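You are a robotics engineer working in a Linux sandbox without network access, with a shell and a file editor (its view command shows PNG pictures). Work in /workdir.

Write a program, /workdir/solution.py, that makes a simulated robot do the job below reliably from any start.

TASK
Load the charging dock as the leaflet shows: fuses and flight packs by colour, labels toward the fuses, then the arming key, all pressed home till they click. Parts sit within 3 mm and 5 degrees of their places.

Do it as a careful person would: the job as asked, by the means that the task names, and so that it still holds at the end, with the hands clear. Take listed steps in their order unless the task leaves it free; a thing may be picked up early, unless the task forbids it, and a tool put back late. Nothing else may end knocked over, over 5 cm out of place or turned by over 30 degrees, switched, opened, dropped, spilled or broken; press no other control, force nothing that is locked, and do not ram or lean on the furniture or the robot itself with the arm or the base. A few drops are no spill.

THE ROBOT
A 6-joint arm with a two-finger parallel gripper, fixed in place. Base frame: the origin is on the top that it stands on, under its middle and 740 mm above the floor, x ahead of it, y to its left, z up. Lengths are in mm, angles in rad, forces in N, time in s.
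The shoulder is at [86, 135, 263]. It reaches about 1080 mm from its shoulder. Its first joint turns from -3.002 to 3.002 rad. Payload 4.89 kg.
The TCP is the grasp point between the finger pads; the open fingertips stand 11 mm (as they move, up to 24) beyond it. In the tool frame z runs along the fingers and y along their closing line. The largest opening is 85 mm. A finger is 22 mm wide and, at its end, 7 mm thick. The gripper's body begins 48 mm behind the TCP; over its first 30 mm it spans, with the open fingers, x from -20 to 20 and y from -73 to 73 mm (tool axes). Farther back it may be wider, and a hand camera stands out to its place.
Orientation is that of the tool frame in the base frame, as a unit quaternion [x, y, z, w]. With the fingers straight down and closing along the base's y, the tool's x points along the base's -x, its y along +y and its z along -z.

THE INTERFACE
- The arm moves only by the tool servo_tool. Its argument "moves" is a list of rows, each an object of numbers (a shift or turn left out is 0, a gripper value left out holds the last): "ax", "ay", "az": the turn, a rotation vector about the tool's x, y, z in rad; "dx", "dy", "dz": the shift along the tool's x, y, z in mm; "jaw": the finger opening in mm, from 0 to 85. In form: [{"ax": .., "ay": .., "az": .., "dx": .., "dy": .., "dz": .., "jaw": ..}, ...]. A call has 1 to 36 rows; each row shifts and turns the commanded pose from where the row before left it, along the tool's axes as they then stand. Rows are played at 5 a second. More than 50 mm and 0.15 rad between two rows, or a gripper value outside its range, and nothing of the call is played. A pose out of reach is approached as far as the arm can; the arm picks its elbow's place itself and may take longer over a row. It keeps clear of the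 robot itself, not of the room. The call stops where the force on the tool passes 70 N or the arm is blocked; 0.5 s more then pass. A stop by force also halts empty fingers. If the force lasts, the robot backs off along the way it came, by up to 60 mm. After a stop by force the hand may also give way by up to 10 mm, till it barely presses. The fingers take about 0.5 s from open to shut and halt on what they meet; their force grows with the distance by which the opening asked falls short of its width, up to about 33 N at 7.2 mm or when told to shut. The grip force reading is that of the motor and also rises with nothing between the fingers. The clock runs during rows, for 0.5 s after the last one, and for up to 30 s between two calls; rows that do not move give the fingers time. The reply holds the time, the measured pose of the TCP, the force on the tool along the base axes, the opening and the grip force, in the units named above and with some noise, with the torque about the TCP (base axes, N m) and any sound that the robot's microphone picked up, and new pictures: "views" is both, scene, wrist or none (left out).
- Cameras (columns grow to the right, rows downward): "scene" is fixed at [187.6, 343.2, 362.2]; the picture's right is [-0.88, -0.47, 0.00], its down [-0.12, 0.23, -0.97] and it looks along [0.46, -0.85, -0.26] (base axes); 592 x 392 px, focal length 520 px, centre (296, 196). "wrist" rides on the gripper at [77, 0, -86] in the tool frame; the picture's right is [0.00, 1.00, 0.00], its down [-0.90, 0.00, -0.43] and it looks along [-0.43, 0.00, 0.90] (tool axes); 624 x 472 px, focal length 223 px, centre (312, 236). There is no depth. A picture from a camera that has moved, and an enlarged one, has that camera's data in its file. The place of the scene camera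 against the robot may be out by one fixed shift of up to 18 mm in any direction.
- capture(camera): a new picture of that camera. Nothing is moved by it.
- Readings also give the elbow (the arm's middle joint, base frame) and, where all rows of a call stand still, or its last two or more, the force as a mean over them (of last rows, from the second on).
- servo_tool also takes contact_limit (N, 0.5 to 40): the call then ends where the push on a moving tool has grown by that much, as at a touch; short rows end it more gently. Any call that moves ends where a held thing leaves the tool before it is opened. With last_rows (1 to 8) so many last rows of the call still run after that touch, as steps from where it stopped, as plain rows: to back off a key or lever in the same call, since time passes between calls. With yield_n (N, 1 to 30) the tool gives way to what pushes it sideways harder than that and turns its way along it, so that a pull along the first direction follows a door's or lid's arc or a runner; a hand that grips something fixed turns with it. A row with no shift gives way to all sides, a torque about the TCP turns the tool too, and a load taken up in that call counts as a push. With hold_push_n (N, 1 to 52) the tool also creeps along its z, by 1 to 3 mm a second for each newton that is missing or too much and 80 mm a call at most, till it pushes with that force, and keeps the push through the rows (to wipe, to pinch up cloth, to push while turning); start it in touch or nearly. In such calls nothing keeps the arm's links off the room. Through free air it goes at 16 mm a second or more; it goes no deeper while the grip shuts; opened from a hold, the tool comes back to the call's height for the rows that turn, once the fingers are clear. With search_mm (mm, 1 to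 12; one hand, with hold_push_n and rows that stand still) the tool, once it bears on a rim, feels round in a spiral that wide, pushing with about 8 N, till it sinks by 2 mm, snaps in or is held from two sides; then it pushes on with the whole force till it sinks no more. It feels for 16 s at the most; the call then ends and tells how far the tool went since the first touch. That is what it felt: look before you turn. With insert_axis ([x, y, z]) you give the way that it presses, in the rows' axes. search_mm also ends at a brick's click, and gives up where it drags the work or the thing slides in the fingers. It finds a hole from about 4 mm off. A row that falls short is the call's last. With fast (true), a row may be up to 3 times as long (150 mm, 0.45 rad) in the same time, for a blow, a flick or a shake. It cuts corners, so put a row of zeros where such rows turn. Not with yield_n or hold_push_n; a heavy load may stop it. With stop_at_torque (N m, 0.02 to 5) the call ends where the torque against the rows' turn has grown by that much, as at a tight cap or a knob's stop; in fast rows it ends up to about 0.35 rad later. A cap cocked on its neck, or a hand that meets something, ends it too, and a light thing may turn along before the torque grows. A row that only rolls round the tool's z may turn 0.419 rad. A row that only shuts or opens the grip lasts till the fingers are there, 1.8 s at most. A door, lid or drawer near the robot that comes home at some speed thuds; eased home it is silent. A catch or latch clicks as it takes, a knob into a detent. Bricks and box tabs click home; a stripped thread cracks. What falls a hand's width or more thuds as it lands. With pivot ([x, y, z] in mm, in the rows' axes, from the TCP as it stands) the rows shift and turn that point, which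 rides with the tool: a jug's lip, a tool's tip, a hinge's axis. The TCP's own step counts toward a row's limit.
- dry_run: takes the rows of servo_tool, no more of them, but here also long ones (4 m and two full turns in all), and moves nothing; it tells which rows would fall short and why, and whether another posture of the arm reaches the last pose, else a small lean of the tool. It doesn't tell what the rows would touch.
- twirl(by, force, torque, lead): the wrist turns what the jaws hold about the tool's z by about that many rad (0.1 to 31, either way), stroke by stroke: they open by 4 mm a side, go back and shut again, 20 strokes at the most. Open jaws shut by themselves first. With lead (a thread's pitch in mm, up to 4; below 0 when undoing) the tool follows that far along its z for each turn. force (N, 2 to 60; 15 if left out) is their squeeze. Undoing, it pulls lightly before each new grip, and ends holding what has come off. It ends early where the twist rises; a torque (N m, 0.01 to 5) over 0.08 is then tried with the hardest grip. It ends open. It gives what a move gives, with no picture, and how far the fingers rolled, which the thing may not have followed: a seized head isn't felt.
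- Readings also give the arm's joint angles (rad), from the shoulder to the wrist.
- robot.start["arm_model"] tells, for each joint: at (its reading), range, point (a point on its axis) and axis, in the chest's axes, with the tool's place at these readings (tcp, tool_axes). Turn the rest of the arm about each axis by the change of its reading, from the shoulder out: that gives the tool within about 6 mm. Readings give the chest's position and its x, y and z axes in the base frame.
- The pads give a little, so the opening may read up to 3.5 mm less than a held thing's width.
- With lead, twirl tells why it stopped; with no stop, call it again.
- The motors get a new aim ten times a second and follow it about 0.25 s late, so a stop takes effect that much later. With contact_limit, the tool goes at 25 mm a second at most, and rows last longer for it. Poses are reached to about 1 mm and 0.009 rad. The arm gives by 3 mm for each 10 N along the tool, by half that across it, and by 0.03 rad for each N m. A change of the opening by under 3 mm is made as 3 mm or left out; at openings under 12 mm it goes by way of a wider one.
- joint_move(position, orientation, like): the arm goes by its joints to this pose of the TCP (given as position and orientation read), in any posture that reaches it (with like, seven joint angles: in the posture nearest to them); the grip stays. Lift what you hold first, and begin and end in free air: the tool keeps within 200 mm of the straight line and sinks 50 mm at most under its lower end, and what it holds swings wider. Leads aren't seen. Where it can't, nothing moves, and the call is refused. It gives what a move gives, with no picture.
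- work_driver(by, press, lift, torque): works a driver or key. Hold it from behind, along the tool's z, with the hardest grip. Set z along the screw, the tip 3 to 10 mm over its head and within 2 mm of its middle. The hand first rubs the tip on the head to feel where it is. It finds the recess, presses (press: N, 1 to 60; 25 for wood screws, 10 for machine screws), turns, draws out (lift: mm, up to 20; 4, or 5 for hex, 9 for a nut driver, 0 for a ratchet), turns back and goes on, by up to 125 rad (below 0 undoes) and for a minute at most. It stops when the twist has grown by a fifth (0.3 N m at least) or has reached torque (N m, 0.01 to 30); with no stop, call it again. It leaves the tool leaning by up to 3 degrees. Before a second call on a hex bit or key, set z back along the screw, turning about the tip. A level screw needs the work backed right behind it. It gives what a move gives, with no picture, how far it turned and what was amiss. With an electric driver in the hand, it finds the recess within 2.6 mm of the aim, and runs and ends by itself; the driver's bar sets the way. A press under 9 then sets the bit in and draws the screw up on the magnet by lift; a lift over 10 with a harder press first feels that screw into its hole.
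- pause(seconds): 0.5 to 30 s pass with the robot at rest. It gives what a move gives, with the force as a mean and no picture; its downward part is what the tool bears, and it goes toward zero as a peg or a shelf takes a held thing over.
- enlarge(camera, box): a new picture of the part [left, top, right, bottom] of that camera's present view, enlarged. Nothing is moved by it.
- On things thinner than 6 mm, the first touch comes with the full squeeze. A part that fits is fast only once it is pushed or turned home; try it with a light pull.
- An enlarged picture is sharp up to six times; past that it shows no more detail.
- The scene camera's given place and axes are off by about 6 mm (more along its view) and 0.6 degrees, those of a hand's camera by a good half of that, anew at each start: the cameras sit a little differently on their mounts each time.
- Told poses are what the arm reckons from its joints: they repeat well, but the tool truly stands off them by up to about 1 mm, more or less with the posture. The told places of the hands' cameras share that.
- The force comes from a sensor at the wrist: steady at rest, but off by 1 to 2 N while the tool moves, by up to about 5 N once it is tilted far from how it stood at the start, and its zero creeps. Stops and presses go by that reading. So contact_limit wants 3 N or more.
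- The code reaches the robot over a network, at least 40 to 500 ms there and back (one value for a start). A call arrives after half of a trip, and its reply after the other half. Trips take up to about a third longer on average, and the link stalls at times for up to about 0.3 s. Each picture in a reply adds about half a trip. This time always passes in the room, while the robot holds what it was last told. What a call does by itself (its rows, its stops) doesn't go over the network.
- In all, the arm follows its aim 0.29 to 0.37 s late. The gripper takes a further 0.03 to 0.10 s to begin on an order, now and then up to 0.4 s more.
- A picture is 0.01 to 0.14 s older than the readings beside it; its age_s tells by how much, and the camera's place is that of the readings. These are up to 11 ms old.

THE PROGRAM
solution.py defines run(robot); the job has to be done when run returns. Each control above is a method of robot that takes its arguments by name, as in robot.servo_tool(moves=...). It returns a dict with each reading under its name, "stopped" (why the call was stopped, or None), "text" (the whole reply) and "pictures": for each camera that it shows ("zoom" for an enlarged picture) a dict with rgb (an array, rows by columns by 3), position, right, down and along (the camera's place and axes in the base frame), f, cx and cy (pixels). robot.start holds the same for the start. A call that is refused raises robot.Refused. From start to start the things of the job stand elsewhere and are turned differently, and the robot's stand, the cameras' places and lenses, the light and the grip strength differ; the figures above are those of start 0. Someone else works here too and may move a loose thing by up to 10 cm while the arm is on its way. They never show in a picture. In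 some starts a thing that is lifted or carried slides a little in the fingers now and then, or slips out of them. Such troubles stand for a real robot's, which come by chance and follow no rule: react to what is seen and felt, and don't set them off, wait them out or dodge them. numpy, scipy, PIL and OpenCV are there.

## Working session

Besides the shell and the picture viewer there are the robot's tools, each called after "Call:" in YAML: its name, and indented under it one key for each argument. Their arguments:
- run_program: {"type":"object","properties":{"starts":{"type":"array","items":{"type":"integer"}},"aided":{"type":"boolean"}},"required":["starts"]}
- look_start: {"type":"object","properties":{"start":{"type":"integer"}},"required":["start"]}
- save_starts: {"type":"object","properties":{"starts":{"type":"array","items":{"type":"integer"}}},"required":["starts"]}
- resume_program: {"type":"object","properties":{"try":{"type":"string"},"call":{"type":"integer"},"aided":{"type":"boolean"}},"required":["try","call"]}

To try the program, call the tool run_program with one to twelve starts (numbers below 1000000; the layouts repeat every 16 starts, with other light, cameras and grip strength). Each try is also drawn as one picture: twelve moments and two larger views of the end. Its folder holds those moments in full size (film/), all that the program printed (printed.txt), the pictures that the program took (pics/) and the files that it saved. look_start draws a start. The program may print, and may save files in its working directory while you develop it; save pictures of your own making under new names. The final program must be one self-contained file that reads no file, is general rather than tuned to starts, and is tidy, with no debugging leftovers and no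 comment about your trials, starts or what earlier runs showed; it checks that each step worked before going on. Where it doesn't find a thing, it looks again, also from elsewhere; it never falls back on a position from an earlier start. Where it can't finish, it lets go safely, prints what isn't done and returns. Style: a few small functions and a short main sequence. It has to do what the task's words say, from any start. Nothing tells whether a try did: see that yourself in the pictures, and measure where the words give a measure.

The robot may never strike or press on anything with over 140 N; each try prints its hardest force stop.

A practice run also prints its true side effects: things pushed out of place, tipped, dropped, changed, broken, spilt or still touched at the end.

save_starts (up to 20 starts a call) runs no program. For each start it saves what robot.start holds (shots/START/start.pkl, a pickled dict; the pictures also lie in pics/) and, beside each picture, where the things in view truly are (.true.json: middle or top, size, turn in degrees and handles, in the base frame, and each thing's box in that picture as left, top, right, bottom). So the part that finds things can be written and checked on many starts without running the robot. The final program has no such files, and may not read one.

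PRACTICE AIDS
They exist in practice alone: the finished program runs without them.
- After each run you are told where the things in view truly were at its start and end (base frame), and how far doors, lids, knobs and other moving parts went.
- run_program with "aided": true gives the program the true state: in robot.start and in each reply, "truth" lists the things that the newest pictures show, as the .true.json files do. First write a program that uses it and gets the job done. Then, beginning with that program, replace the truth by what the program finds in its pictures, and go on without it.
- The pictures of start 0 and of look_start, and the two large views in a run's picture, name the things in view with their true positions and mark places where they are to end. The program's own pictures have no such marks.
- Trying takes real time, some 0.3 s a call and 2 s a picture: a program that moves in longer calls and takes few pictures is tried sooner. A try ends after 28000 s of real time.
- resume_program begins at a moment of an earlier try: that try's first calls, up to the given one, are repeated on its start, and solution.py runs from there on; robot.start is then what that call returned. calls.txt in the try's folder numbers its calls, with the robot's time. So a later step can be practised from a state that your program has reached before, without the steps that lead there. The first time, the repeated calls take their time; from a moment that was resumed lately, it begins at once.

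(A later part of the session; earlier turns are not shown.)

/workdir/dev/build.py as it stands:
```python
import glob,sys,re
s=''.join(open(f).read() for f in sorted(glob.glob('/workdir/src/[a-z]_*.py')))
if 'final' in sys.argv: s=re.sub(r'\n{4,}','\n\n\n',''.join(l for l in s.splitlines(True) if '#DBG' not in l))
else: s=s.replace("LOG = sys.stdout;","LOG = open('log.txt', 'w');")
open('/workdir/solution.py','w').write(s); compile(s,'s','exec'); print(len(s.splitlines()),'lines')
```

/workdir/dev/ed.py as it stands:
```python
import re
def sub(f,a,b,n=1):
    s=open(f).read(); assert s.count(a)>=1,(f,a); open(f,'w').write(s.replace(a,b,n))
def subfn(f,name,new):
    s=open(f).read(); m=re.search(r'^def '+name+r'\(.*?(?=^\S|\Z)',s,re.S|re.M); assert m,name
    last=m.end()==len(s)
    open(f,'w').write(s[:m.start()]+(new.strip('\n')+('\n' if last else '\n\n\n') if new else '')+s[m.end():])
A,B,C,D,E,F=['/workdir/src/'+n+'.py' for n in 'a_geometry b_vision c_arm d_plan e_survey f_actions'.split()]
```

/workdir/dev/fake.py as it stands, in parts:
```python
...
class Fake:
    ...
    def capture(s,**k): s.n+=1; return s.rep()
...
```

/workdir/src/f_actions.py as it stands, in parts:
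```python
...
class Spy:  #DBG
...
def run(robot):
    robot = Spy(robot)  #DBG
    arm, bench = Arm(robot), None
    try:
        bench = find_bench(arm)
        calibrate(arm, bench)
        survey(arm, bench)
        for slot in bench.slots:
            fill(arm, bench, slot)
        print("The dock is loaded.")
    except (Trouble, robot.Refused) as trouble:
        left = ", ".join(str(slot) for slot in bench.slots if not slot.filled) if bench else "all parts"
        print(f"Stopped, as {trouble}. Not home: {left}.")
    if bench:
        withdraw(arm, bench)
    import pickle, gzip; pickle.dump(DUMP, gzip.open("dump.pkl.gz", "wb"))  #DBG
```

Call:
resume_program:
  try: "022_start142"
  call: 162
  aided: true

```text
start 142: the program crashed; ended at 274 s after 0 calls; force stops 0; side effects: none; picture: runs/024_start142/film.png
truly, at the start (base frame, mm): charging dock middle [986.0, -175.0, -38.0], turned -88.0 degrees; blue fuse middle [813.0, -283.0, -49.0], turned 0.0 degrees; blue flight pack middle [886.0, -185.0, -31.0], turned 140.0 degrees; red fuse middle [748.0, -205.0, -57.0], turned -120.0 degrees; red flight pack middle [827.0, -164.0, -31.0], turned -49.0 degrees; yellow fuse middle [713.0, -438.0, -57.0], turned -63.0 degrees; yellow flight pack middle [886.0, 27.0, -31.0], turned 143.0 degrees; red fuse middle [796.0, -344.0, -49.0], turned -80.0 degrees; red flight pack middle [799.0, -33.0, -31.0], turned -48.0 degrees; blue fuse middle [780.0, -305.0, -41.0], turned -90.0 degrees; blue flight pack middle [844.0, -83.0, -31.0], turned -24.0 degrees; yellow fuse middle [881.0, -292.0, -57.0], turned -7.0 degrees; yellow flight pack middle [968.0, -3.0, -31.0], turned -19.0 degrees; arming key middle [925.0, -375.0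, -39.0], turned 84.0 degrees; spare clockwise propeller middle [274.0, 248.0, 7.0], turned -2.0 degrees; spare anticlockwise propeller middle [270.0, 226.0, 7.0], turned -5.0 degrees
truly, at the end (base frame, mm): charging dock middle [986.0, -175.0, -38.0], turned -88.0 degrees; blue fuse middle [905.0, -100.0, -57.0], turned 135.0 degrees; blue flight pack middle [886.0, -185.0, -31.0], turned 140.0 degrees; red fuse middle [748.0, -205.0, -57.0], turned -120.0 degrees; red flight pack middle [827.0, -164.0, -31.0], turned -49.0 degrees; yellow fuse middle [814.0, -359.0, -49.0], turned -140.0 degrees; yellow flight pack middle [886.0, 27.0, -31.0], turned 143.0 degrees; red fuse middle [914.0, -199.0, -57.0], turned 179.0 degrees; red flight pack middle [799.0, -33.0, -31.0], turned -48.0 degrees; blue fuse middle [780.0, -305.0, -41.0], turned -90.0 degrees; blue flight pack middle [844.0, -83.0, -31.0], turned -24.0 degrees; yellow fuse middle [881.0, -292.0, -57.0], turned -7.0 degrees; yellow flight pack middle [968.0, -3.0, -31.0], turned -19.0 degrees; arming key middle [925.0, -375.0, -39.0], turned 84.0 degrees; folded teal t-shirt middle [885.0, -517.0, -29.0], turned -89.0 degrees; dock leaflet middle [1241.0, -192.0, 73.0], turned -88.0 degrees
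Traceback (most recent call last):
  File "solution.py", line 1536, in run
    arm, bench = Arm(robot), None
                 ~~~^^^^^^^
  File "solution.py", line 609, in __init__
    self.whites = [white_of(robot.start["pictures"]["wrist"])]
                            ~~~~~~~~~~~~~~~~~~~~~~~^^^^^^^^^
KeyError: 'wrist'
```

```bash
cd /workdir/dev && python3 - <<'EOF'
from ed import *
sub(F,'''    robot = Spy(robot)  #DBG
''','''    robot = Spy(robot)  #DBG
    if "wrist" not in robot.start["pictures"]: robot.start = dict(robot.start, pictures={c: robot.capture(camera=c)["pictures"][c] for c in ("wrist", "scene")})  #DBG
''')
EOF
cd .. && python3 dev/build.py
```

```text
1550 lines
```

Call:
resume_program:
  try: "022_start112"
  call: 128
  aided: true

```text
start 112: the program ran to its end; ended at 1543 s after 757 calls; force stops 0; side effects: dock fuse5 is still touched; picture: runs/025_start112/film.png
truly, at the start (base frame, mm): charging dock middle [464.0, -521.0, 22.0], turned 142.0 degrees; blue fuse middle [330.0, -391.0, 3.0], turned -58.0 degrees; blue flight pack middle [616.0, -617.0, 29.0], turned 84.0 degrees; red fuse middle [581.0, -292.0, 6.0], turned -135.0 degrees; red flight pack middle [581.0, -374.0, 29.0], turned 80.0 degrees; yellow fuse middle [506.0, -200.0, 3.0], turned 135.0 degrees; yellow flight pack middle [726.0, -539.0, 29.0], turned -12.0 degrees; red fuse middle [425.0, -248.0, 11.0], turned 89.0 degrees; red flight pack middle [601.0, -430.0, 29.0], turned -170.0 degrees; blue fuse middle [552.0, -249.0, 3.0], turned 107.0 degrees; blue flight pack middle [604.0, -327.0, 29.0], turned -13.0 degrees; yellow fuse middle [511.0, -318.0, 11.0], turned 20.0 degrees; yellow flight pack middle [655.0, -500.0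, 29.0], turned -146.0 degrees; arming key middle [392.0, -322.0, 21.0], turned -152.0 degrees; dock leaflet middle [252.0, -628.0, 133.0], turned 134.0 degrees; folded teal t-shirt middle [281.0, -190.0, 31.0], turned 136.0 degrees
truly, at the end (base frame, mm): charging dock middle [464.0, -521.0, 22.0], turned 142.0 degrees; blue fuse middle [567.0, -561.0, 46.0], turned -38.0 degrees; blue flight pack middle [616.0, -617.0, 29.0], turned 84.0 degrees; red fuse middle [482.0, -495.0, 46.0], turned -38.0 degrees; red flight pack middle [581.0, -374.0, 29.0], turned 80.0 degrees; yellow fuse middle [510.0, -517.0, 46.0], turned -38.0 degrees; yellow flight pack middle [726.0, -539.0, 29.0], turned -12.0 degrees; red fuse middle [538.0, -539.0, 46.0], turned -39.0 degrees; red flight pack middle [601.0, -430.0, 29.0], turned -170.0 degrees; blue fuse middle [454.0, -472.0, 46.0], turned -39.0 degrees; blue flight pack middle [423.0, -355.0, 29.0], turned -60.0 degrees; yellow fuse middle [537.0, -434.0, 177.0], turned 172.0 degrees; yellow flight pack middle [655.0, -500.0, 29.0], turned -146.0 degrees; arming key middle [392.0, -322.0, 21.0], turned -152.0 degrees; dock leaflet middle [252.0, -628.0, 133.0], turned 134.0 degrees; folded teal t-shirt middle [281.0, -190.0, 31.0], turned 136.0 degrees
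Trying again for the yellow fuse of channel 3: the fingers did not close on the yellow fuse as they should (0.0 mm).
Trying again for the yellow fuse of channel 6: the fingers did not close on the yellow fuse as they should (23.1 mm).
Trying again for the yellow fuse of channel 6: the fingers did not close on the yellow fuse as they should (22.8 mm).
Trying again for the yellow fuse of channel 6: the fingers did not close on the yellow fuse as they should (22.8 mm).
Trying again for the yellow fuse of channel 6: the fingers did not close on the yellow fuse as they should (22.8 mm).
Trying again for the yellow fuse of channel 6: the fingers did not close on the yellow fuse as they should (22.8 mm).
Trying again for the yellow fuse of channel 6: the fingers did not close on the yellow fuse as they should (22.8 mm).
Trying again for the yellow fuse of channel 6: the fingers did not close on the yellow fuse as they should (22.8 mm).
Stopped, as the fingers did not close on the yellow fuse as they should (22.8 mm). Not home: the yellow fuse of channel 6, the blue pack of channel 1, the red pack of channel 2, the yellow pack of channel 3, the red pack of channel 4, the blue pack of channel 5, the yellow pack of channel 6, the arming key.
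```

Call:
resume_program:
  try: "022_start142"
  call: 162
  aided: true

```text
start 142: the program ran to its end; ended at 1773 s after 926 calls; force stops 1, the hardest at 70 N; side effects: none; picture: runs/026_start142/film.png
truly, at the start (base frame, mm): charging dock middle [986.0, -175.0, -38.0], turned -88.0 degrees; blue fuse middle [813.0, -283.0, -49.0], turned 0.0 degrees; blue flight pack middle [886.0, -185.0, -31.0], turned 140.0 degrees; red fuse middle [748.0, -205.0, -57.0], turned -120.0 degrees; red flight pack middle [827.0, -164.0, -31.0], turned -49.0 degrees; yellow fuse middle [713.0, -438.0, -57.0], turned -63.0 degrees; yellow flight pack middle [886.0, 27.0, -31.0], turned 143.0 degrees; red fuse middle [796.0, -344.0, -49.0], turned -80.0 degrees; red flight pack middle [799.0, -33.0, -31.0], turned -48.0 degrees; blue fuse middle [780.0, -305.0, -41.0], turned -90.0 degrees; blue flight pack middle [844.0, -83.0, -31.0], turned -24.0 degrees; yellow fuse middle [881.0, -292.0, -57.0], turned -7.0 degrees; yellow flight pack middle [968.0, -3.0, -31.0], turned -19.0 degrees; arming key middle [925.0, -375.0, -39.0], turned 84.0 degrees; spare clockwise propeller middle [274.0, 248.0, 7.0], turned -2.0 degrees; spare anticlockwise propeller middle [270.0, 226.0, 7.0], turned -5.0 degrees
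truly, at the end (base frame, mm): charging dock middle [986.0, -175.0, -38.0], turned -88.0 degrees; blue fuse middle [956.0, -215.0, -14.0], turned 92.0 degrees; blue flight pack middle [1008.0, -69.0, -9.0], turned -88.0 degrees; red fuse middle [952.0, -108.0, -14.0], turned 92.0 degrees; red flight pack middle [1012.0, -177.0, -9.0], turned -88.0 degrees; yellow fuse middle [953.0, -144.0, -13.0], turned 92.0 degrees; yellow flight pack middle [1015.0, -249.0, -9.0], turned -88.0 degrees; red fuse middle [954.0, -180.0, -14.0], turned -88.0 degrees; red flight pack middle [1010.0, -105.0, -9.0], turned -88.0 degrees; blue fuse middle [950.0, -72.0, -14.0], turned -88.0 degrees; blue flight pack middle [1014.0, -212.0, -8.0], turned -88.0 degrees; yellow fuse middle [957.0, -251.0, -14.0], turned 92.0 degrees; yellow flight pack middle [1011.0, -141.0, -9.0], turned -88.0 degrees; arming key middle [1017.0, -286.0, -17.0], turned 93.0 degrees; folded teal t-shirt middle [885.0, -517.0, -29.0], turned -89.0 degrees; dock leaflet middle [1241.0, -192.0, 73.0], turned -88.0 degrees
Trying again for the blue fuse of channel 5: the fingers did not close on the blue fuse as they should (0.0 mm).
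Trying again for the blue fuse of channel 5: the fingers did not close on the blue fuse as they should (0.0 mm).
Trying again for the blue fuse of channel 5: the fingers did not close on the blue fuse as they should (21.6 mm).
Trying again for the blue pack of channel 1: the blue pack is not where it was.
Trying again for the blue pack of channel 1: the blue pack is not where it was.
The dock is loaded.
```

```bash
cd /workdir && grep -v "press\|ease\|board score" runs/025_start112/log.txt | sed -n '/yellow fuse of channel 6/,$p' | head -48 | cut -c1-170; echo ======; grep -v "press\|ease\|board score" runs/026_start142/log.txt | grep -B9 -A3 "TROUBLE\|STOP" | cut -c1-190 | head -110
```

```text
call 501 the yellow fuse of channel 6 <- fuse [ 576.8 -511.9    2.8] [ 488.3 -404.4    2.6] 6.48 18.9 34.5 [5. 5.]
   line up 48 0.08 [-0.1  0.  -0.2] 0.17
   down [-0.4 -0.3 -0.5] False [1.3 0.8 1. ]
TROUBLE the fingers did not close on the yellow fuse as they should (23.1 mm) call 511
   dock 112 112 0.1 [-0.2 -0.2  0.3] 0.05 view [ -1.6 -50.4 296.4]
survey 10 7 1176.4
   with rough 9 {'yellow'}
   fit yellow fuse [ 578.4 -513.3    2.1] fuse [ 578.9 -513.4    2.5] 0.14
   part yellow fuse [ 578.9 -513.4    2.5] moved [ 0.5 -0.1  0.5] [ 0. -1.  0.] yaw -5.73
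call 542 the yellow fuse of channel 6 <- fuse [ 578.9 -513.4    2.6] [ 504.3 -404.4    2.6] 6.45 18.9 34.5 [0. 0.]
   line up 48 0.07 [-0.2 -0.   0.2] 0.54
   down [ 1.   0.1 -0.8] True [ 0.9 -0.1  0.2]
TROUBLE the fingers did not close on the yellow fuse as they should (22.8 mm) call 552
   dock 112 112 0.11 [-0.1  0.2 -0.1] 0.03 view [ -1.  -50.4 295.4]
survey 10 7 1244.1
   with rough 9 {'yellow'}
   fit yellow fuse [ 581.2 -515.5    2.1] fuse [ 581.  -515.6    2.5] 0.1
   part yellow fuse [ 581.  -515.6    2.5] moved [-0.2 -0.1  0.5] [ 0. -1.  0.] yaw -6.02
call 583 the yellow fuse of channel 6 <- fuse [ 581.  -515.6    2.6] [ 488.3 -404.4    2.6] 6.52 18.9 34.5 [5. 5.]
   line up 48 0.08 [-0.1  0.1  0.1] 0.5
   down [ 0.2  0.4 -0.9] True [ 1.6  0.3 -0.2]
TROUBLE the fingers did not close on the yellow fuse as they should (22.8 mm) call 592
   dock 112 112 0.11 [-0.2 -0.2  0.2] 0.09 view [ -1.  -52.1 295.4]
survey 10 7 1310.2
   with rough 9 {'yellow'}
   fit yellow fuse [ 582.8 -517.2    2.1] fuse [ 582.9 -517.4    2.5] 0.09
   part yellow fuse [ 582.9 -517.4    2.5] moved [ 0.1 -0.3  0.5] [ 0. -1. -0.] yaw -6.21
call 623 the yellow fuse of channel 6 <- fuse [ 582.9 -517.4    2.6] [ 488.3 -404.4    2.6] 6.68 18.9 34.5 [5. 5.]
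   line up 48 0.16 [-0.3  0.1 -0.2] 0.55
   down [ 0.5 -0.  -0.3] True [ 1.1  0.4 -0.6]
TROUBLE the fingers did not close on the yellow fuse as they should (22.8 mm) call 632
   dock 110 110 0.11 [-0.1 -0.1  0. ] 0.05 view [ -0.9 -51.1 295.6]
survey 10 7 1376.2
   with rough 9 {'yellow'}
   fit yellow fuse [ 584.7 -519.2    2.1] fuse [ 584.8 -519.1    2.7] 0.1
   part yellow fuse [ 584.8 -519.1    2.7] moved [0.1 0.1 0.7] [0. 1. 0.] yaw 174.07
call 663 the yellow fuse of channel 6 <- fuse [ 584.8 -519.1    2.8] [ 488.3 -404.4    2.6] 6.48 18.9 34.5 [5. 5.]
   line up 48 0.12 [-0.1 -0.1 -0.1] 0.33
   down [-0.4  0.4 -0.6] False [1.5 1.2 1.6]
TROUBLE the fingers did not close on the yellow fuse as they should (22.8 mm) call 673
   dock 109 109 0.1 [-0.1 -0.1 -0. ] 0.0 view [ -0.7 -50.6 295.7]
survey 10 7 1443.0
   with rough 9 {'yellow'}
   fit yellow fuse [ 586.9 -521.4    2.1] fuse [ 587.  -521.2    2.7] 0.11
   part yellow fuse [ 587.  -521.2    2.7] moved [0.1 0.2 0.7] [0. 1. 0.] yaw 173.51
call 704 the yellow fuse of channel 6 <- fuse [ 587.  -521.2    2.8] [ 488.3 -404.4    2.6] 6.64 18.9 34.5 [5. 5.]
   line up 48 0.09 [-0.2  0.  -0.1] 0.03
   down [ 0.4 -0.7 -0.7] False [1.  1.3 2.1]
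======
   took 18.7 29.1 774.8
   dock 92 74 0.09 [-0.4  0.3  0. ] 0.24 view [   0.4 -163.6  106.4]
   in hand 0.4 truth [0.3 0.1 0. ] -0.25 1.15
   probe 0.0 0.0
      heard snap servo_tool call 319
   seated True [ 0.  -0.1 -0.4] 806.1
call 323 the blue fuse of channel 5 <- fuse [907.4 -98.  -57.3] [ 782.5 -170.7  -57.5] 7.14 18.9 34.5 [5. 5.]
   line up 48 0.19 [0.  0.2 0.1] 0.54
   down [-0.3  0.7 -1.7] False [0.6 0.8 0.1]
TROUBLE the fingers did not close on the blue fuse as they should (0.0 mm) call 333
   dock 112 112 0.06 [ 0.  -0.2  0.1] 0.06 view [  0.7 -50.8 294.9]
survey 10 8 861.2
   with rough 9 {'blue'}
   fit blue fuse [ 911.1 -107.3  -58. ] fuse [ 910.5 -107.3    2.8] 0.14
   part blue fuse [ 910.5 -107.3    2.8] moved [-0.6  0.   0.8] [ 0. -1. -0.] yaw -55.57
call 364 the blue fuse of channel 5 <- fuse [ 910.5 -107.3  -57.2] [ 782.5 -170.7  -57.5] 6.69 18.9 34.5 [5. 5.]
   line up 48 0.18 [-0.1  0.2  0. ] 0.1
   down [ 0.4  0.7 -0.9] False [0.6 1.  0.2]
      STOP stopped in row 1: the force on the tool passed its limit at 70 N (the readings are from after the stop); the commanded pose is now the measured one call 374
TROUBLE the fingers did not close on the blue fuse as they should (0.0 mm) call 374
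   dock 112 112 0.07 [ 0.1 -0.2  0.1] 0.0 view [  1.1 -51.1 294.7]
survey 10 8 930.3
   with rough 9 {'blue'}
   fit blue fuse [ 907.7 -119.4  -58. ] fuse [ 907.5 -119.2    2.7] 0.14
   part blue fuse [ 907.5 -119.2    2.7] moved [-0.2  0.2  0.7] [0. 1. 0.] yaw 114.82
call 405 the blue fuse of channel 5 <- fuse [ 907.5 -119.2  -57.3] [ 782.5 -170.7  -57.5] 5.11 18.9 31.76 [5. 5.]
   line up 48 0.15 [-0.   0.   0.2] 0.47
   down [-0.2 -0.1 -1.7] False [1.2 0.7 0.2]
TROUBLE the fingers did not close on the blue fuse as they should (21.6 mm) call 416
   dock 112 112 0.07 [ 0.1 -0.1  0.2] 0.07 view [  1.6 -50.7 296.9]
survey 10 9 997.8
   with rough 9 set()
--
   off centre 0.68
   took 18.7 28.8 1211.2
   dock 74 63 0.08 [-0.3  0.4 -0.5] 0.19 view [  74.1 -164.1  107.4]
   in hand -0.2 truth [ 0.3 -0.  -0.1] 0.63 -0.14
   probe 0.0 0.0
      heard snap servo_tool call 582
   seated True [-0.4 -0.2 -0.8] 1242.8
call 587 the blue pack of channel 1 <- pack [844.7 -83.6 -34. ] home 3.54 19.0 27.0 [10. 10.]
   line up 48 0.97 [-0.1  0.  -0. ] 0.27
TROUBLE the blue pack is not where it was call 592
   dock 112 112 0.07 [ 0.1 -0.2  0.4] 0.07 view [  0.5 -51.1 296. ]
survey 10 7 1289.9
   with rough 7 set()
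call 616 the blue pack of channel 1 <- pack [861.6 -27.  -34.3] home 3.56 19.0 27.0 [10. 10.]
   line up 48 1.03 [-0.  -0.1  0.1] 0.06
TROUBLE the blue pack is not where it was call 620
   dock 112 112 0.06 [0.1 0.  0.2] 0.07 view [  0.4 -51.8 294.6]
survey 10 7 1337.9
   with rough 7 set()
```

```bash
cd /workdir && wc -l src/*.py && cat src/f_actions.py
```

```text
  225 src/a_geometry.py
  374 src/b_vision.py
  164 src/c_arm.py
  332 src/d_plan.py
  217 src/e_survey.py
  238 src/f_actions.py
 1550 total


# ---------------------------------------------------------------- handling the parts

def line_up(arm, bench, part, grasp):
    """From over the part, turned as for the grasp, see that it is still there and where exactly."""
    airspace, planes = bench.airspace(), []
    for side in (-35, 35):
        travel(arm, part.frame @ grasp.tools @ pose(place=[0, side, 0]), airspace, 85)
        planes.append(outline(arm.picture(part.place, part.span + 15), part))
    planes = np.vstack(planes)
    frame = refine(part, np.vstack([part.planes, planes, planes]), [0, 1, 2, 5])[0]
    score = misfit(overhang(part, frame, planes)) if len(planes) else np.inf
    log("   line up", len(planes), score, (frame - part.frame)[:3, 3], 100 * angle_between(frame, part.frame))  #DBG
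    if score > 0.8 or np.linalg.norm((frame - part.frame)[:3, 3]) > 3:
        raise Trouble(f"the {part.colour} {part.kind} is not where it was")
    part.frame = frame


def gripped(part, tool):
    """The part in the tool frame, once the pads have centred it and lie flat on it."""
    frame = np.linalg.inv(tool) @ part.frame
    side = frame[:3, abs(frame[1, :3]).argmax()]
    held = replace(part, frame=pose(turn(np.cross(side * np.sign(side[1]), Y), 1.0) @ frame[:3, :3], frame[:3, 3]))
    log("   off centre", held.corners[:, 1].mean())  #DBG
    held.frame[1, 3] -= held.corners[:, 1].mean()
    return held


def take(arm, bench, part, grasp):
    line_up(arm, bench, part, grasp)
    goal = part.frame @ grasp.tools
    travel(arm, goal, bench.airspace(), grasp.openings)
    lying = part.kind == "fuse" and abs(part.frame[2, 2]) < 0.8
    if not touch_down(arm, goal, 1.5 * lying):
        raise Trouble("something is under the fingers")
    log("   down", (arm.tool - goal)[:3, 3], bool(arm.stopped), arm.force)  #DBG
    arm.grip(0)
    if abs(arm.width - grasp.widths + 1) > 3:
        raise Trouble(f"the fingers did not close on the {part.colour} {part.kind} as they should ({arm.width} mm)")
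    arm.load = gripped(part, arm.tool)
    bench.loose.remove(part)
    arm.follow([(raised(arm.tool, 12), 3)])
    log("   took", arm.width, arm.reply["grip_force"], arm.reply["clock"])  #DBG


def has_slid(arm):
    """Whether the held part is seen to have slid in the fingers."""
    seen = replace(arm.load, frame=arm.tool @ arm.load.frame)
    view = arm.picture(seen.place, seen.span + 5)
    slide = slide_of(view, seen, arm.tool[:3, 1])
    log("   in hand", slide, "truth", *truth_of(arm, seen))  #DBG
    DUMP.append(dict(kind=seen.kind, colour=seen.colour, load=arm.load.frame.copy(), tool=arm.tool, camera=view.frame, f=view.f, centre=view.centre, rgb=np.uint8(view.rgb.clip(0, 255)), truth=truth_of(arm, seen), width=arm.width, clock=arm.reply["clock"]))  #DBG
    return not -3.5 < slide < 2.5


def truth_of(arm, part):  #DBG
    things = [t for t in arm.robot.truth if t["name"].split()[-1] == part.kind and "centre" in t]  #DBG
    if not things: return [None]  #DBG
    t = min(things, key=lambda t: np.linalg.norm(t["centre"] - part.corners.mean(0)))  #DBG
    return (t["centre"] - part.corners.mean(0)) @ arm.tool[:3, :3], t["tilt"] - np.degrees(np.arccos(min(1, part.frame[2, 2]))), (t["yaw"] - np.degrees(np.arctan2(part.frame[1, 0], part.frame[0, 0])) + 90) % 180 - 90  #DBG


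def release(arm):
    arm.grip(min(max(arm.width + 4.5, 14), 85))
    arm.load = None
    arm.follow([(raised(arm.tool, 25), 6)])


def set_down(arm, bench, frame):
    """Put the held part on the table, and look how it has come to lie."""
    part, goal = replace(arm.load, frame=frame), frame @ np.linalg.inv(arm.load.frame)
    travel(arm, goal, bench.airspace())
    touch_down(arm, raised(goal, max(bench.relief().lift_needed(goal, arm.width), 0)), 4, 14)
    log("   set", (arm.tool - goal)[:3, 3], bool(arm.stopped))  #DBG
    release(arm)
    bench.loose.append(part)
    if not inspect(arm, bench, part):
        raise Trouble(f"the {part.colour} {part.kind} is not where it was put")


def press(arm, lowest, rim=np.inf):
    """Come down and push ever harder until a click, a height or the full force, then ease off.

    It gives up early where the tool is forced sideways, and on something firm that is as high as the rim
    or higher. Gives the height reached."""
    arm.follow([], rest=3)
    tare, clicks, anchor = arm.force, arm.clicks, arm.tool[:3, 3]
    arm.follow([(raised(arm.tool, lowest - arm.tool[2, 3]), 0.8)], contact_limit=3)
    touch = arm.tool[2, 3]
    for _ in range(30):
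        height, force = arm.tool[2, 3], max(arm.force[2] - tare[2], 0)
        log("      press", (arm.tool - GOAL[0])[:3, 3] @ GOAL[1][:3, :3], (arm.force - tare) @ GOAL[1][:3, :3])  #DBG
        touch = height if force < 5 else touch
        stuck = force > 11 and height > max(touch - 0.8, rim - 3) or force > 5 and height > rim + 5
        askew = np.linalg.norm((arm.force - tare)[:2]) > 10
        if arm.clicks > clicks or height < lowest + 0.5 or force > FULL_PUSH or stuck or askew:
            break
        bear(arm, tare, force + 4, anchor)
    for _ in range(3):
        if arm.force[2] - tare[2] > 4:
            bear(arm, tare, 1, anchor)
            log("      ease", (arm.tool - GOAL[0])[:3, 3] @ GOAL[1][:3, :3], (arm.force - tare) @ GOAL[1][:3, :3])  #DBG
    return height


def push_in(arm, goal, dock, kind):
    """Press the held part in at the goal, or else at places close around it. True if it clicked."""
    clicks, rim, hover = arm.clicks, goal[2, 3] + DEPTH[kind], 8
    for shift in PROBES:
        settle(arm, pose(goal[:3, :3], goal[:3, 3] + dock[:3, :3] @ [*shift, DEPTH[kind] + hover]), 0.3)
        log("   probe", *np.round(shift / 1.4))  #DBG
        height = press(arm, goal[2, 3] - 5, rim)
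        if arm.clicks > clicks or height < rim - LEAST_DEPTH[kind] + 3:
            return arm.clicks > clicks
        if height > rim + 5:
            break
        hover = max(height - rim, 0) + 4
        arm.follow([(raised(arm.tool, rim + hover + 1 - arm.tool[2, 3]), 3)])
    raise Trouble(f"the {kind} did not go into its opening")


def press_on_top(arm, bench, seat):
    """Press on a part that stands in its opening with the shut fingers. True if it clicks or is right down."""
    goal, clicks = press_pose(seat, bench.relief()), arm.clicks
    GOAL[:] = goal, bench.dock  #DBG
    log("   on top")  #DBG
    travel(arm, goal, bench.relief_with([replace(seat, frame=raised(seat.frame, 20))]).above(bench.table + AIRSPACE), 0)
    settle(arm, raised(goal, DEPTH[seat.kind] + 4), 0.5)
    height = press(arm, goal[2, 3] - 5) - goal[2, 3]
    arm.follow([(raised(arm.tool, 25), 6)])
    return arm.clicks > clicks or -4 < height < 0.5


def insert(arm, bench, slot, frame):
    """Bring the held part over its seat, press it in and let go. True if it clicked."""
    in_dock = np.linalg.inv(bench.dock) @ frame @ np.linalg.inv(arm.load.frame)
    travel(arm, bench.dock @ in_dock, bench.airspace())
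    seen = dock_seen(bench, arm.picture())
    if seen is None or np.linalg.norm((seen @ np.linalg.inv(bench.dock) @ frame - frame)[:2, 3]) > 2:
        find_dock(arm, bench)
        if bench.relief().lift_needed(bench.dock @ in_dock, arm.width) > 8:
            raise Trouble("there is no room for the fingers where the dock now stands")
        travel(arm, bench.dock @ in_dock, bench.airspace())
    if has_slid(arm) and not slot.retaken:
        slot.retaken = True
        raise Trouble("the part slid in the fingers")
    GOAL[:] = bench.dock @ in_dock, bench.dock  #DBG
    clicked = push_in(arm, bench.dock @ in_dock, bench.dock, slot.kind)
    log("   seated", clicked, (arm.tool - GOAL[0])[:3, 3] @ bench.dock[:3, :3], arm.reply["clock"])  #DBG
    if not clicked and slot.kind == "fuse" and arm.follow([(raised(arm.tool, 12), 1)], contact_limit=7):
        raise Trouble("the fuse did not take hold in its socket")
    release(arm)
    return clicked


def let_go(arm, bench):
    """Free the hand: set down what it holds, and rise."""
    if arm.holds():
        held = replace(arm.load, frame=arm.tool @ arm.load.frame)
        grasp = Grasps(np.linalg.inv(arm.load.frame)[None], np.array([arm.width]), np.zeros(1), np.zeros(1))
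        move = aside(bench, held, grasp)
        if move.part:
            return set_down(arm, bench, move.frame)
    release(arm)


def advance(arm, bench, slot):
    """Bring a part a step nearer to this slot. True once it is home."""
    move = next_move(bench, slot)
    log("call", arm.robot.n, slot, "<-", move.part.kind, move.part.place, "home" if move.home else move.frame[:3, 3], move.cost, move.grasp.widths, move.grasp.openings, np.degrees(np.arccos(np.clip([-(move.part.frame @ move.grasp.tools)[2, 2], -(move.frame @ move.grasp.tools)[2, 2]], -1, 1))))  #DBG
    bench.failed.append(move.part.frame @ move.grasp.tools)
    take(arm, bench, move.part, move.grasp)
    bench.failed.pop()
    if not move.home:
        set_down(arm, bench, move.frame)
        return False
    if insert(arm, bench, slot, move.frame) or any(press_on_top(arm, bench, slot.part(bench.dock)) for _ in range(2)):
        return True
    raise Trouble("it did not click")


def fill(arm, bench, slot):
    """Get a part home in this slot, and look over the bench anew whenever a step has gone wrong."""
    troubled = False
    for _ in range(14):
        try:
            if troubled:
                let_go(arm, bench)
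                survey(arm, bench)
            troubled, slot.filled = False, advance(arm, bench, slot)
        except Trouble as trouble:
            print(f"Trying again for {slot}: {trouble}.")
            log("TROUBLE", trouble, "call", arm.robot.n); TROUBLES.append(1)  #DBG
            if len(TROUBLES) > 7: raise  #DBG
            troubled = True
        if slot.filled:
            return
    raise Trouble(f"{slot} could not be put in")


def withdraw(arm, bench):
    """End with the hand empty and high over the table."""
    if arm.load:
        with suppress(Trouble, arm.robot.Refused):
            let_go(arm, bench)
    with suppress(Trouble, arm.robot.Refused):
        travel(arm, tool_pose(bench.spot(0, 120) + 200 * UP, -UP, roll_of(arm.tool)), bench.airspace())


DUMP, TROUBLES, GOAL = [], [], []  #DBG
class Spy:  #DBG
    def __init__(s, robot): s.robot, s.start, s.Refused, s.truth, s.n = robot, robot.start, robot.Refused, [], 0  #DBG
    def __getattr__(s, name):  #DBG
        def call(**k):  #DBG
            r = getattr(s.robot, name)(**k); s.n += 1  #DBG
            if r.get("truth"): s.truth = r["truth"]  #DBG
            if "heard" in r: log("      heard", r["heard"], name, "call", s.n)  #DBG
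            if r.get("stopped") and "as much as was asked" not in r["stopped"]: log("      STOP", r["stopped"][:150], "call", s.n)  #DBG
            return r  #DBG
        return call  #DBG
def run(robot):
    robot = Spy(robot)  #DBG
    if "wrist" not in robot.start["pictures"]: robot.start = dict(robot.start, pictures={c: robot.capture(camera=c)["pictures"][c] for c in ("wrist", "scene")})  #DBG
    arm, bench = Arm(robot), None
    try:
        bench = find_bench(arm)
        calibrate(arm, bench)
        survey(arm, bench)
        for slot in bench.slots:
            fill(arm, bench, slot)
        print("The dock is loaded.")
    except (Trouble, robot.Refused) as trouble:
        left = ", ".join(str(slot) for slot in bench.slots if not slot.filled) if bench else "all parts"
        print(f"Stopped, as {trouble}. Not home: {left}.")
    if bench:
        withdraw(arm, bench)
    import pickle, gzip; pickle.dump(DUMP, gzip.open("dump.pkl.gz", "wb"))  #DBG
```

```bash
cd /workdir && cat src/d_plan.py
```

```text
# ---------------------------------------------------------------- the bench and what stands on it

@dataclass(eq=False)
class Slot:
    """A place in the dock, and whether its part has been pressed home."""
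    kind: str
    channel: int
    colour: str
    filled: bool = False
    retaken: bool = False

    def part(self, dock):
        """The part as it is to sit."""
        part = Part(self.kind, self.colour, dock)
        x = KEY_X if self.kind == "key" else CHANNEL_X[self.channel]
        y, rim = (SOCKET_Y, SOCKET_HEIGHT) if self.kind == "fuse" else (BAY_Y, 0)
        return replace(part, frame=dock @ pose(place=[x, y, rim - DEPTH[self.kind] - part.bounds[0][2]]))

    def __str__(self):
        if self.kind == "key":
            return "the arming key"
        return f"the {self.colour} {self.kind} of channel {self.channel + 1}"


class Bench:
    """What is known of the table: the dock, the fuse board, the loose parts and the room between them."""

    def __init__(self, dock, colours, board):
        self.dock, self.board, self.loose, self.stands, self.failed = dock, board, [], np.zeros((0, 3)), []
        self.table = dock[2, 3] - DOCK_HEIGHT
        self.front = dock[:3, 1] * np.sign((board - dock)[:3, 3] @ dock[:3, 1])
        self.middle = dock[:3, 3].copy()
        self.origin = self.middle[:2] - Relief.SIZE / 2
        self.slots = [Slot(kind, i, colour) for kind in ("fuse", "pack") for i, colour in enumerate(colours)]
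        self.slots.append(Slot("key", 6, "green"))

    def spot(self, along, ahead):
        """A point on the table, by its distances along the dock and in front of it."""
        flat = self.middle + along * np.cross(self.front, UP) + ahead * self.front
        return np.array([*flat[:2], self.table])

    def seated(self):
        return [slot.part(self.dock) for slot in self.slots if slot.filled]

    def fixtures(self):
        """The corners of the tops of the dock, the board and their sockets."""
        def block(frame, middle, half, top):
            return carry(frame, corners([*np.subtract(middle, half), top], [*np.add(middle, half), top]))

        return [block(self.dock, (0, 0), DOCK_HALF, 0), block(self.board, (0, 0), BOARD_HALF, 0),
                *(block(self.dock, (x, SOCKET_Y), SOCKET_HALF, SOCKET_HEIGHT) for x in CHANNEL_X),
                *(block(self.board, middle, SOCKET_HALF, SOCKET_HEIGHT) for middle in HOLDERS)]

    def ground_under(self, point):
        """The height of the dock's top, the board's or the table's, whichever lies under a point."""
        for frame, half in ((self.dock, DOCK_HALF), (self.board, BOARD_HALF)):
            if (abs((point - frame[:3, 3]) @ frame[:3, :2]) < half).all():
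                return frame[2, 3]
        return self.table

    def floor(self, count=None):
        """The cells that are taken to be table: those between the fixtures and the (first few) places of parts."""
        return cover(np.vstack([self.stands[:count], *self.fixtures()]), self.origin, (Relief.SIZE, Relief.SIZE))

    def surroundings(self):
        """The heights to allow for around the known things: clutter near by, the leaflet behind, walls beyond.

        The leaflet cannot stand where a part does, and it leans away from a part that lies before its foot."""
        ticks = np.arange(Relief.SIZE, dtype=np.float32) - Relief.SIZE / 2
        x, y = ticks[None, :], ticks[:, None]
        away = cv2.distanceTransform(np.uint8(~self.floor()), cv2.DIST_L2, 5)
        axes = np.column_stack([np.cross(self.front, UP), -self.front])
        along, behind = (x * axes[0, i] + y * axes[1, i] for i in range(2))
        leaflet = LEAFLET_SLOPE * (behind - 72 + 0.5 * np.maximum(abs(along) - 180, 0))
        for a, b in (self.stands - self.middle) @ axes:
            if b > -60:
                leaflet = np.minimum(leaflet, 2 * (np.hypot(along - a, behind - b) - 45))
            if b > DOCK_HALF[1] and abs(a) < DOCK_HALF[0]:
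                leaflet = np.minimum(leaflet, LEAFLET_SLOPE * (behind - b - 20 + 0.2 * abs(along - a)))
        walls = 2 * (away - 220) * (x * outward(self.middle)[0] + y * outward(self.middle)[1] > 0)
        return np.maximum(np.clip(2 * (away - 45), 0, 55), np.minimum(np.maximum(leaflet, walls), SKY))

    def relief_with(self, parts):
        relief = Relief(self.origin, np.float32(self.table + self.surroundings()))
        for body in self.fixtures() + [part.corners for part in parts]:
            relief.add(body)
        return relief

    def relief(self, without=None):
        return self.relief_with([part for part in self.loose + self.seated() if part is not without])

    def airspace(self):
        """The heights to travel over, which still hold if a part has been moved."""
        return self.relief().above(self.table + AIRSPACE)


# ---------------------------------------------------------------- choosing grasps

@dataclass
class Grasps:
    """Tool poses in a part's frame, with the part's width, the opening to come with, and what each costs."""
    tools: np.ndarray
    widths: np.ndarray
    openings: np.ndarray
    costs: np.ndarray

    def __getitem__(self, which):
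        return Grasps(self.tools[which], self.widths[which], self.openings[which], self.costs[which])

    def best(self, count):
        order = np.argsort(self.costs)[:count]
        return self[order[np.isfinite(self.costs[order])]]

    def various(self):
        """Of grasps that are turned alike, only the first."""
        return self[np.unique(np.round(self.tools[:, :3, :3].reshape(-1, 9), 2), axis=0, return_index=True)[1]]


@dataclass
class Move:
    """A part, its grasp, and the frame to bring it to: its seat, or else a resting place on the table."""
    cost: float
    part: Part = None
    grasp: Grasps = None
    frame: np.ndarray = None
    home: bool = False


def cheapest(moves):
    return min(moves, key=lambda move: move.cost, default=Move(np.inf))


def pad_area(part, axis, tools, width):
    """The share of the part's gripped side that lies under the pad, for tool poses in the part's frame."""
    low, high = part.bounds if part.kind == "pack" else (-part.half, part.half)
    share = (lattice((0, 0), (13, 13), 1) + 0.5) / 14
    face = np.insert(share, axis, 0.5, axis=1) * (high - low) + low
    x, _, z = np.moveaxis((face - tools[:, None, :3, 3]) @ tools[:, :3, :3], -1, 0)
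    return ((abs(x) < PAD_HALF_WIDTH) & (z < fingertip(width))).mean(1)


def grips_across(part, closing, width):
    """Tool poses that close along this direction, at all leans, offsets and depths."""
    depths = {"fuse": (9.5, 7), "pack": (26, 20, 14), "key": (30, 25, 21)}[part.kind]
    lean, offset, depth = np.array(list(product(np.radians(np.arange(-60, 61, 5)), np.arange(-14, 15, 2), depths))).T
    level = unit(np.cross(UP, closing))
    upward = np.cross(closing, level)
    middle = part.corners.mean(0)
    height = ((part.corners - middle) @ upward).max() - depth + PAD_HALF_WIDTH * abs(np.sin(lean))
    along = turn(closing, lean) @ -upward
    tips = middle + offset[:, None] * level + height[:, None] * upward
    axes = np.stack([np.cross(closing, along), np.broadcast_to(closing, along.shape), along], -1)
    return pose(axes, tips - fingertip(width) * along), upward


def grasps_of(part, relief, twists=(0.0,)):
    """The ways to take the part where it lies. Fingers that come with a twist turn it into line as they close."""
    found = []
    for axis, sign, play, twist in product(range(3), (1, -1), (8, 4), twists):
        closing, width = sign * turn(UP, twist) @ part.frame[:3, axis], np.ptp(part.bounds, axis=0)[axis]
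        if abs(closing[2]) > 0.75:
            continue
        tools, upward = grips_across(part, closing, width)
        opening = max(np.ptp(part.corners @ closing) + play, 14)
        lift = np.maximum(relief.lift_needed(tools, opening, 1), relief.lift_needed(tools, width, 1)) + 0.4
        tools[:, :3, 3] += np.clip(lift, 0, 99)[:, None] * upward / upward[2]
        local = np.linalg.inv(part.frame) @ tools
        area, by_ends = pad_area(part, axis, local, width), axis == 2
        good = (area > (0.4 if by_ends else 0.12)) & in_reach(raised(tools, 100))
        tools, local, area = tools[good], local[good], area[good]
        tight = relief.lift_needed(tools, opening, 4) > 0
        costs = 1 / area + 3 * tight + (play < 8) + 4 * by_ends + 2 * (1 + tools[:, 2, 2]) + 0.1 * abs(roll_of(tools))
        costs[relief.lift_needed(tools, opening, 1) > 0] = np.inf
        found.append((local, np.full(len(local), width), np.full(len(local), opening), costs + 10 * abs(twist)))
    return Grasps(*map(np.concatenate, zip(*found))).best(None)


def twins(part, frames):
    """The frames, and for a part that looks the same from behind, their half turns too."""
    halves = [0.0] if part.kind == "pack" else [0.0, np.pi]
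    return (frames[..., None, :, :] @ pose(turn(UP, np.array(halves)))).reshape(-1, 4, 4)


def lifts_at(grasps, frames, relief, margin, play=4):
    """For each frame and grasp, how far the hand is from being clear, be it shut or just open."""
    lifts = np.zeros((len(frames), len(grasps.costs)))
    for width in set(grasps.widths):
        tools = frames[:, None] @ grasps.tools[grasps.widths == width]
        lift = np.maximum(*(relief.lift_needed(tools, opening, margin) for opening in (width, max(width + play, 14))))
        lifts[:, grasps.widths == width] = np.where(in_reach(raised(tools, 100)), lift, np.inf)
    return lifts


def into_seat(grasps, seat, relief):
    """The grasps that can press a part into its seat, with what each then costs, and the seat's frame for each."""
    frames = twins(seat, seat.frame)
    grasps = grasps[grasps.tools[:, 2, 2] < -0.7]
    costs = grasps.costs + 8 * (1 + grasps.tools[:, 2, 2]) + 0.1 * abs(roll_of(frames[:, None] @ grasps.tools))
    costs += 2 * (lifts_at(grasps, frames, relief, 1) > -1.5) + (lifts_at(grasps, frames, relief, 3) > 0)
    costs[lifts_at(grasps, frames, relief, 0, 0) + 1.5 > DEPTH[seat.kind] - LEAST_DEPTH[seat.kind]] = np.inf
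    return replace(grasps, costs=costs.min(0)), frames[costs.argmin(0)]


def postures(part):
    """The axes with which a part stays put on the table, the handiest first. A fuse has to lie flat."""
    lying = [turn(axis, np.pi / 2) for axis in (X, -X, Y, -Y)]
    return lying[:1] if part.kind == "fuse" else [np.eye(3), *lying, turn(X, np.pi)]


def rests(part, posture, place):
    """The frames of a part that rests at a place, at all headings."""
    lowest = (corners(*part.bounds) @ posture[2]).min()
    return pose(turn(UP, np.arange(24) * np.pi / 12) @ posture, place - lowest * UP)


def free_places(bench, relief, near):
    """Places with room around them where the parts were laid out, the roomy and near ones first."""
    free = bench.floor(len(bench.slots)) & (relief.heights < bench.table + 1)
    room = cv2.distanceTransform(np.uint8(free), cv2.DIST_L2, 5)[::16, ::16]
    cells = np.argwhere(room > 18)
    places = np.column_stack([16 * cells[:, ::-1] + bench.origin, np.full(len(cells), bench.table)])
    return places[np.argsort(np.linalg.norm(places - near, axis=1) - 12 * np.minimum(room[tuple(cells.T)], 45))]


def onto_table(part, grasps, frames, relief):
    """The best of the grasps and resting frames to set the part down with. A fuse may tip flat from an edge."""
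    tips = np.array([0, 0.4, -0.4, 0.8, -0.8] if part.kind == "fuse" else [0.0])
    tipped = frames[:, None] @ pose(turn(X, tips))
    lowest = carry(tipped, corners(*part.bounds))[..., 2].min(-1)
    frames = twins(part, raised(tipped, lowest[:, :1] - lowest))
    drops = np.maximum(lifts_at(grasps, frames, relief, 4), 0)
    costs = grasps.costs + drops + 4 * abs(frames[:, 2, 2:3]) * (part.kind == "fuse")
    costs = np.where(drops < 4, costs + 0.1 * abs(roll_of(frames[:, None] @ grasps.tools)), np.inf)
    if not np.isfinite(costs).any():
        return Move(np.inf)
    frame, grasp = np.unravel_index(costs.argmin(), costs.shape)
    return Move(costs.min(), part, grasps[grasp], frames[frame])


def at_hand(bench, part, posture):
    """The part as it would rest in a posture right before the robot, with its top toward it."""
    frames = rests(part, posture, SHOULDER * [1, 1, 0] + 500 * X + bench.table * UP)
    return replace(part, frame=frames[frames[:, 0, 2].argmin()])


def by_way_of_table(places, relief, part, grasps, posture, seconds):
    """The best move to a resting place from which the part can then be taken with one of the second grasps."""
    seconds = seconds[seconds.openings - seconds.widths > 6].best(16)
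    grasps, best = grasps.various(), Move(np.inf)
    for tried, (margin, place) in enumerate(product((7, 2), places[:120])):
        if tried > 8 and best.part or not len(grasps.costs):
            break
        frames = rests(part, posture, place)
        clear = lifts_at(seconds, frames, relief, margin) < 0
        onward = np.where(clear, seconds.costs, np.inf).min(1, initial=np.inf)
        if clear.any():
            move = onto_table(part, grasps, frames[onward < onward.min() + 0.4], relief)
            best = cheapest([best, replace(move, cost=0.5 * move.cost + onward.min() + 1.5)])
    return best


def moves_for(bench, part, seat):
    """Moves that bring the part to its seat, or else into a handier posture, or else turn it over for that."""
    relief, level = bench.relief(without=part), Relief.level(bench.table)
    grasps = grasps_of(part, relief)
    for tool in bench.failed:
        grasps.costs += 2 * (distance(part.frame @ grasps.tools, tool) < 40)
    direct, frames = into_seat(grasps, seat, relief)
    moves = [Move(direct.costs[i], part, direct[i], frames[i], True) for i in np.argsort(direct.costs)[:1]]
    handy, *others = postures(part)
    places = free_places(bench, relief, (part.place + bench.dock[:3, 3]) / 2)
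    if cheapest(moves).cost > 5:
        seconds = into_seat(grasps_of(at_hand(bench, part, handy), level), seat, relief)[0]
        moves.append(by_way_of_table(places, relief, part, grasps, handy, seconds))
    for posture in others[:4] if cheapest(moves).cost == np.inf else ():
        seconds = into_seat(grasps_of(at_hand(bench, part, posture), level), at_hand(bench, part, handy), level)[0]
        seconds.costs += 10
        moves.append(by_way_of_table(places, relief, part, grasps, posture, seconds))
    return moves


def aside(bench, part, grasps, shunned=None):
    """A move to a free place near by, well away from a point, where the part can be taken again."""
    relief = bench.relief(without=part)
    places = free_places(bench, relief, part.place)
    if shunned is not None:
        places = places[np.linalg.norm(places - shunned, axis=1) > 130]
    for posture in postures(part):
        seconds = grasps_of(at_hand(bench, part, posture), Relief.level(bench.table)).various()
        move = by_way_of_table(places, relief, part, grasps, posture, seconds)
        if move.part:
            return move
    return Move(np.inf)


def make_room(bench, part, shunned):
    """A move that takes a part well away from a point, if need be with a twisted grasp."""
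    grasps = grasps_of(part, bench.relief(without=part), (0.0, 0.3, -0.3, 0.6, -0.6))
    return aside(bench, part, grasps.various().best(30), shunned)


def next_move(bench, slot):
    """The best move toward filling a slot. What is in the way, or would be walled in by the packs, is set aside."""
    full = bench.relief_with([other.part(bench.dock) for other in bench.slots if other.kind == "pack"])
    for part in bench.loose if slot.kind == "pack" else ():
        if np.linalg.norm(part.place - bench.dock[:3, 3]) < 250 and not len(grasps_of(part, full).costs):
            move = make_room(bench, part, bench.dock[:3, 3])
            if move.part:
                return move
    parts = [part for part in bench.loose if (part.kind, part.colour) == (slot.kind, slot.colour)]
    best = cheapest(move for part in parts for move in moves_for(bench, part, slot.part(bench.dock)))
    pairs = sorted(product(parts, bench.loose), key=lambda pair: np.linalg.norm(pair[0].place - pair[1].place))
    for part, other in pairs:
        if best.cost == np.inf and np.linalg.norm(part.place - other.place) < 80:
            best = make_room(bench, other, part.place)
    if best.cost == np.inf:
        raise Trouble(f"no {slot.colour} {slot.kind} can be taken")
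    return best


def press_pose(seat, relief):
    """The most upright tool pose at which the shut fingertips lie on the middle of a seated part's top."""
    top = carry(seat.frame, seat.bounds[1] * UP)[0]
    along = np.repeat(-dome(np.arange(1, 9) / 10, 24), 9, axis=0)
    tools = tool_pose(top - fingertip(0) * along, along, np.resize(np.linspace(-2, 2, 9), len(along)))
    costs = tools[:, 2, 2] + 0.001 * abs(roll_of(tools))
    costs[(relief.lift_needed(tools, 0, 1) > 5) | ~in_reach(raised(tools, 60))] = np.inf
    if costs.min() == np.inf:
        raise Trouble("the fingers cannot get at the part's top")
    return tools[costs.argmin()]
```

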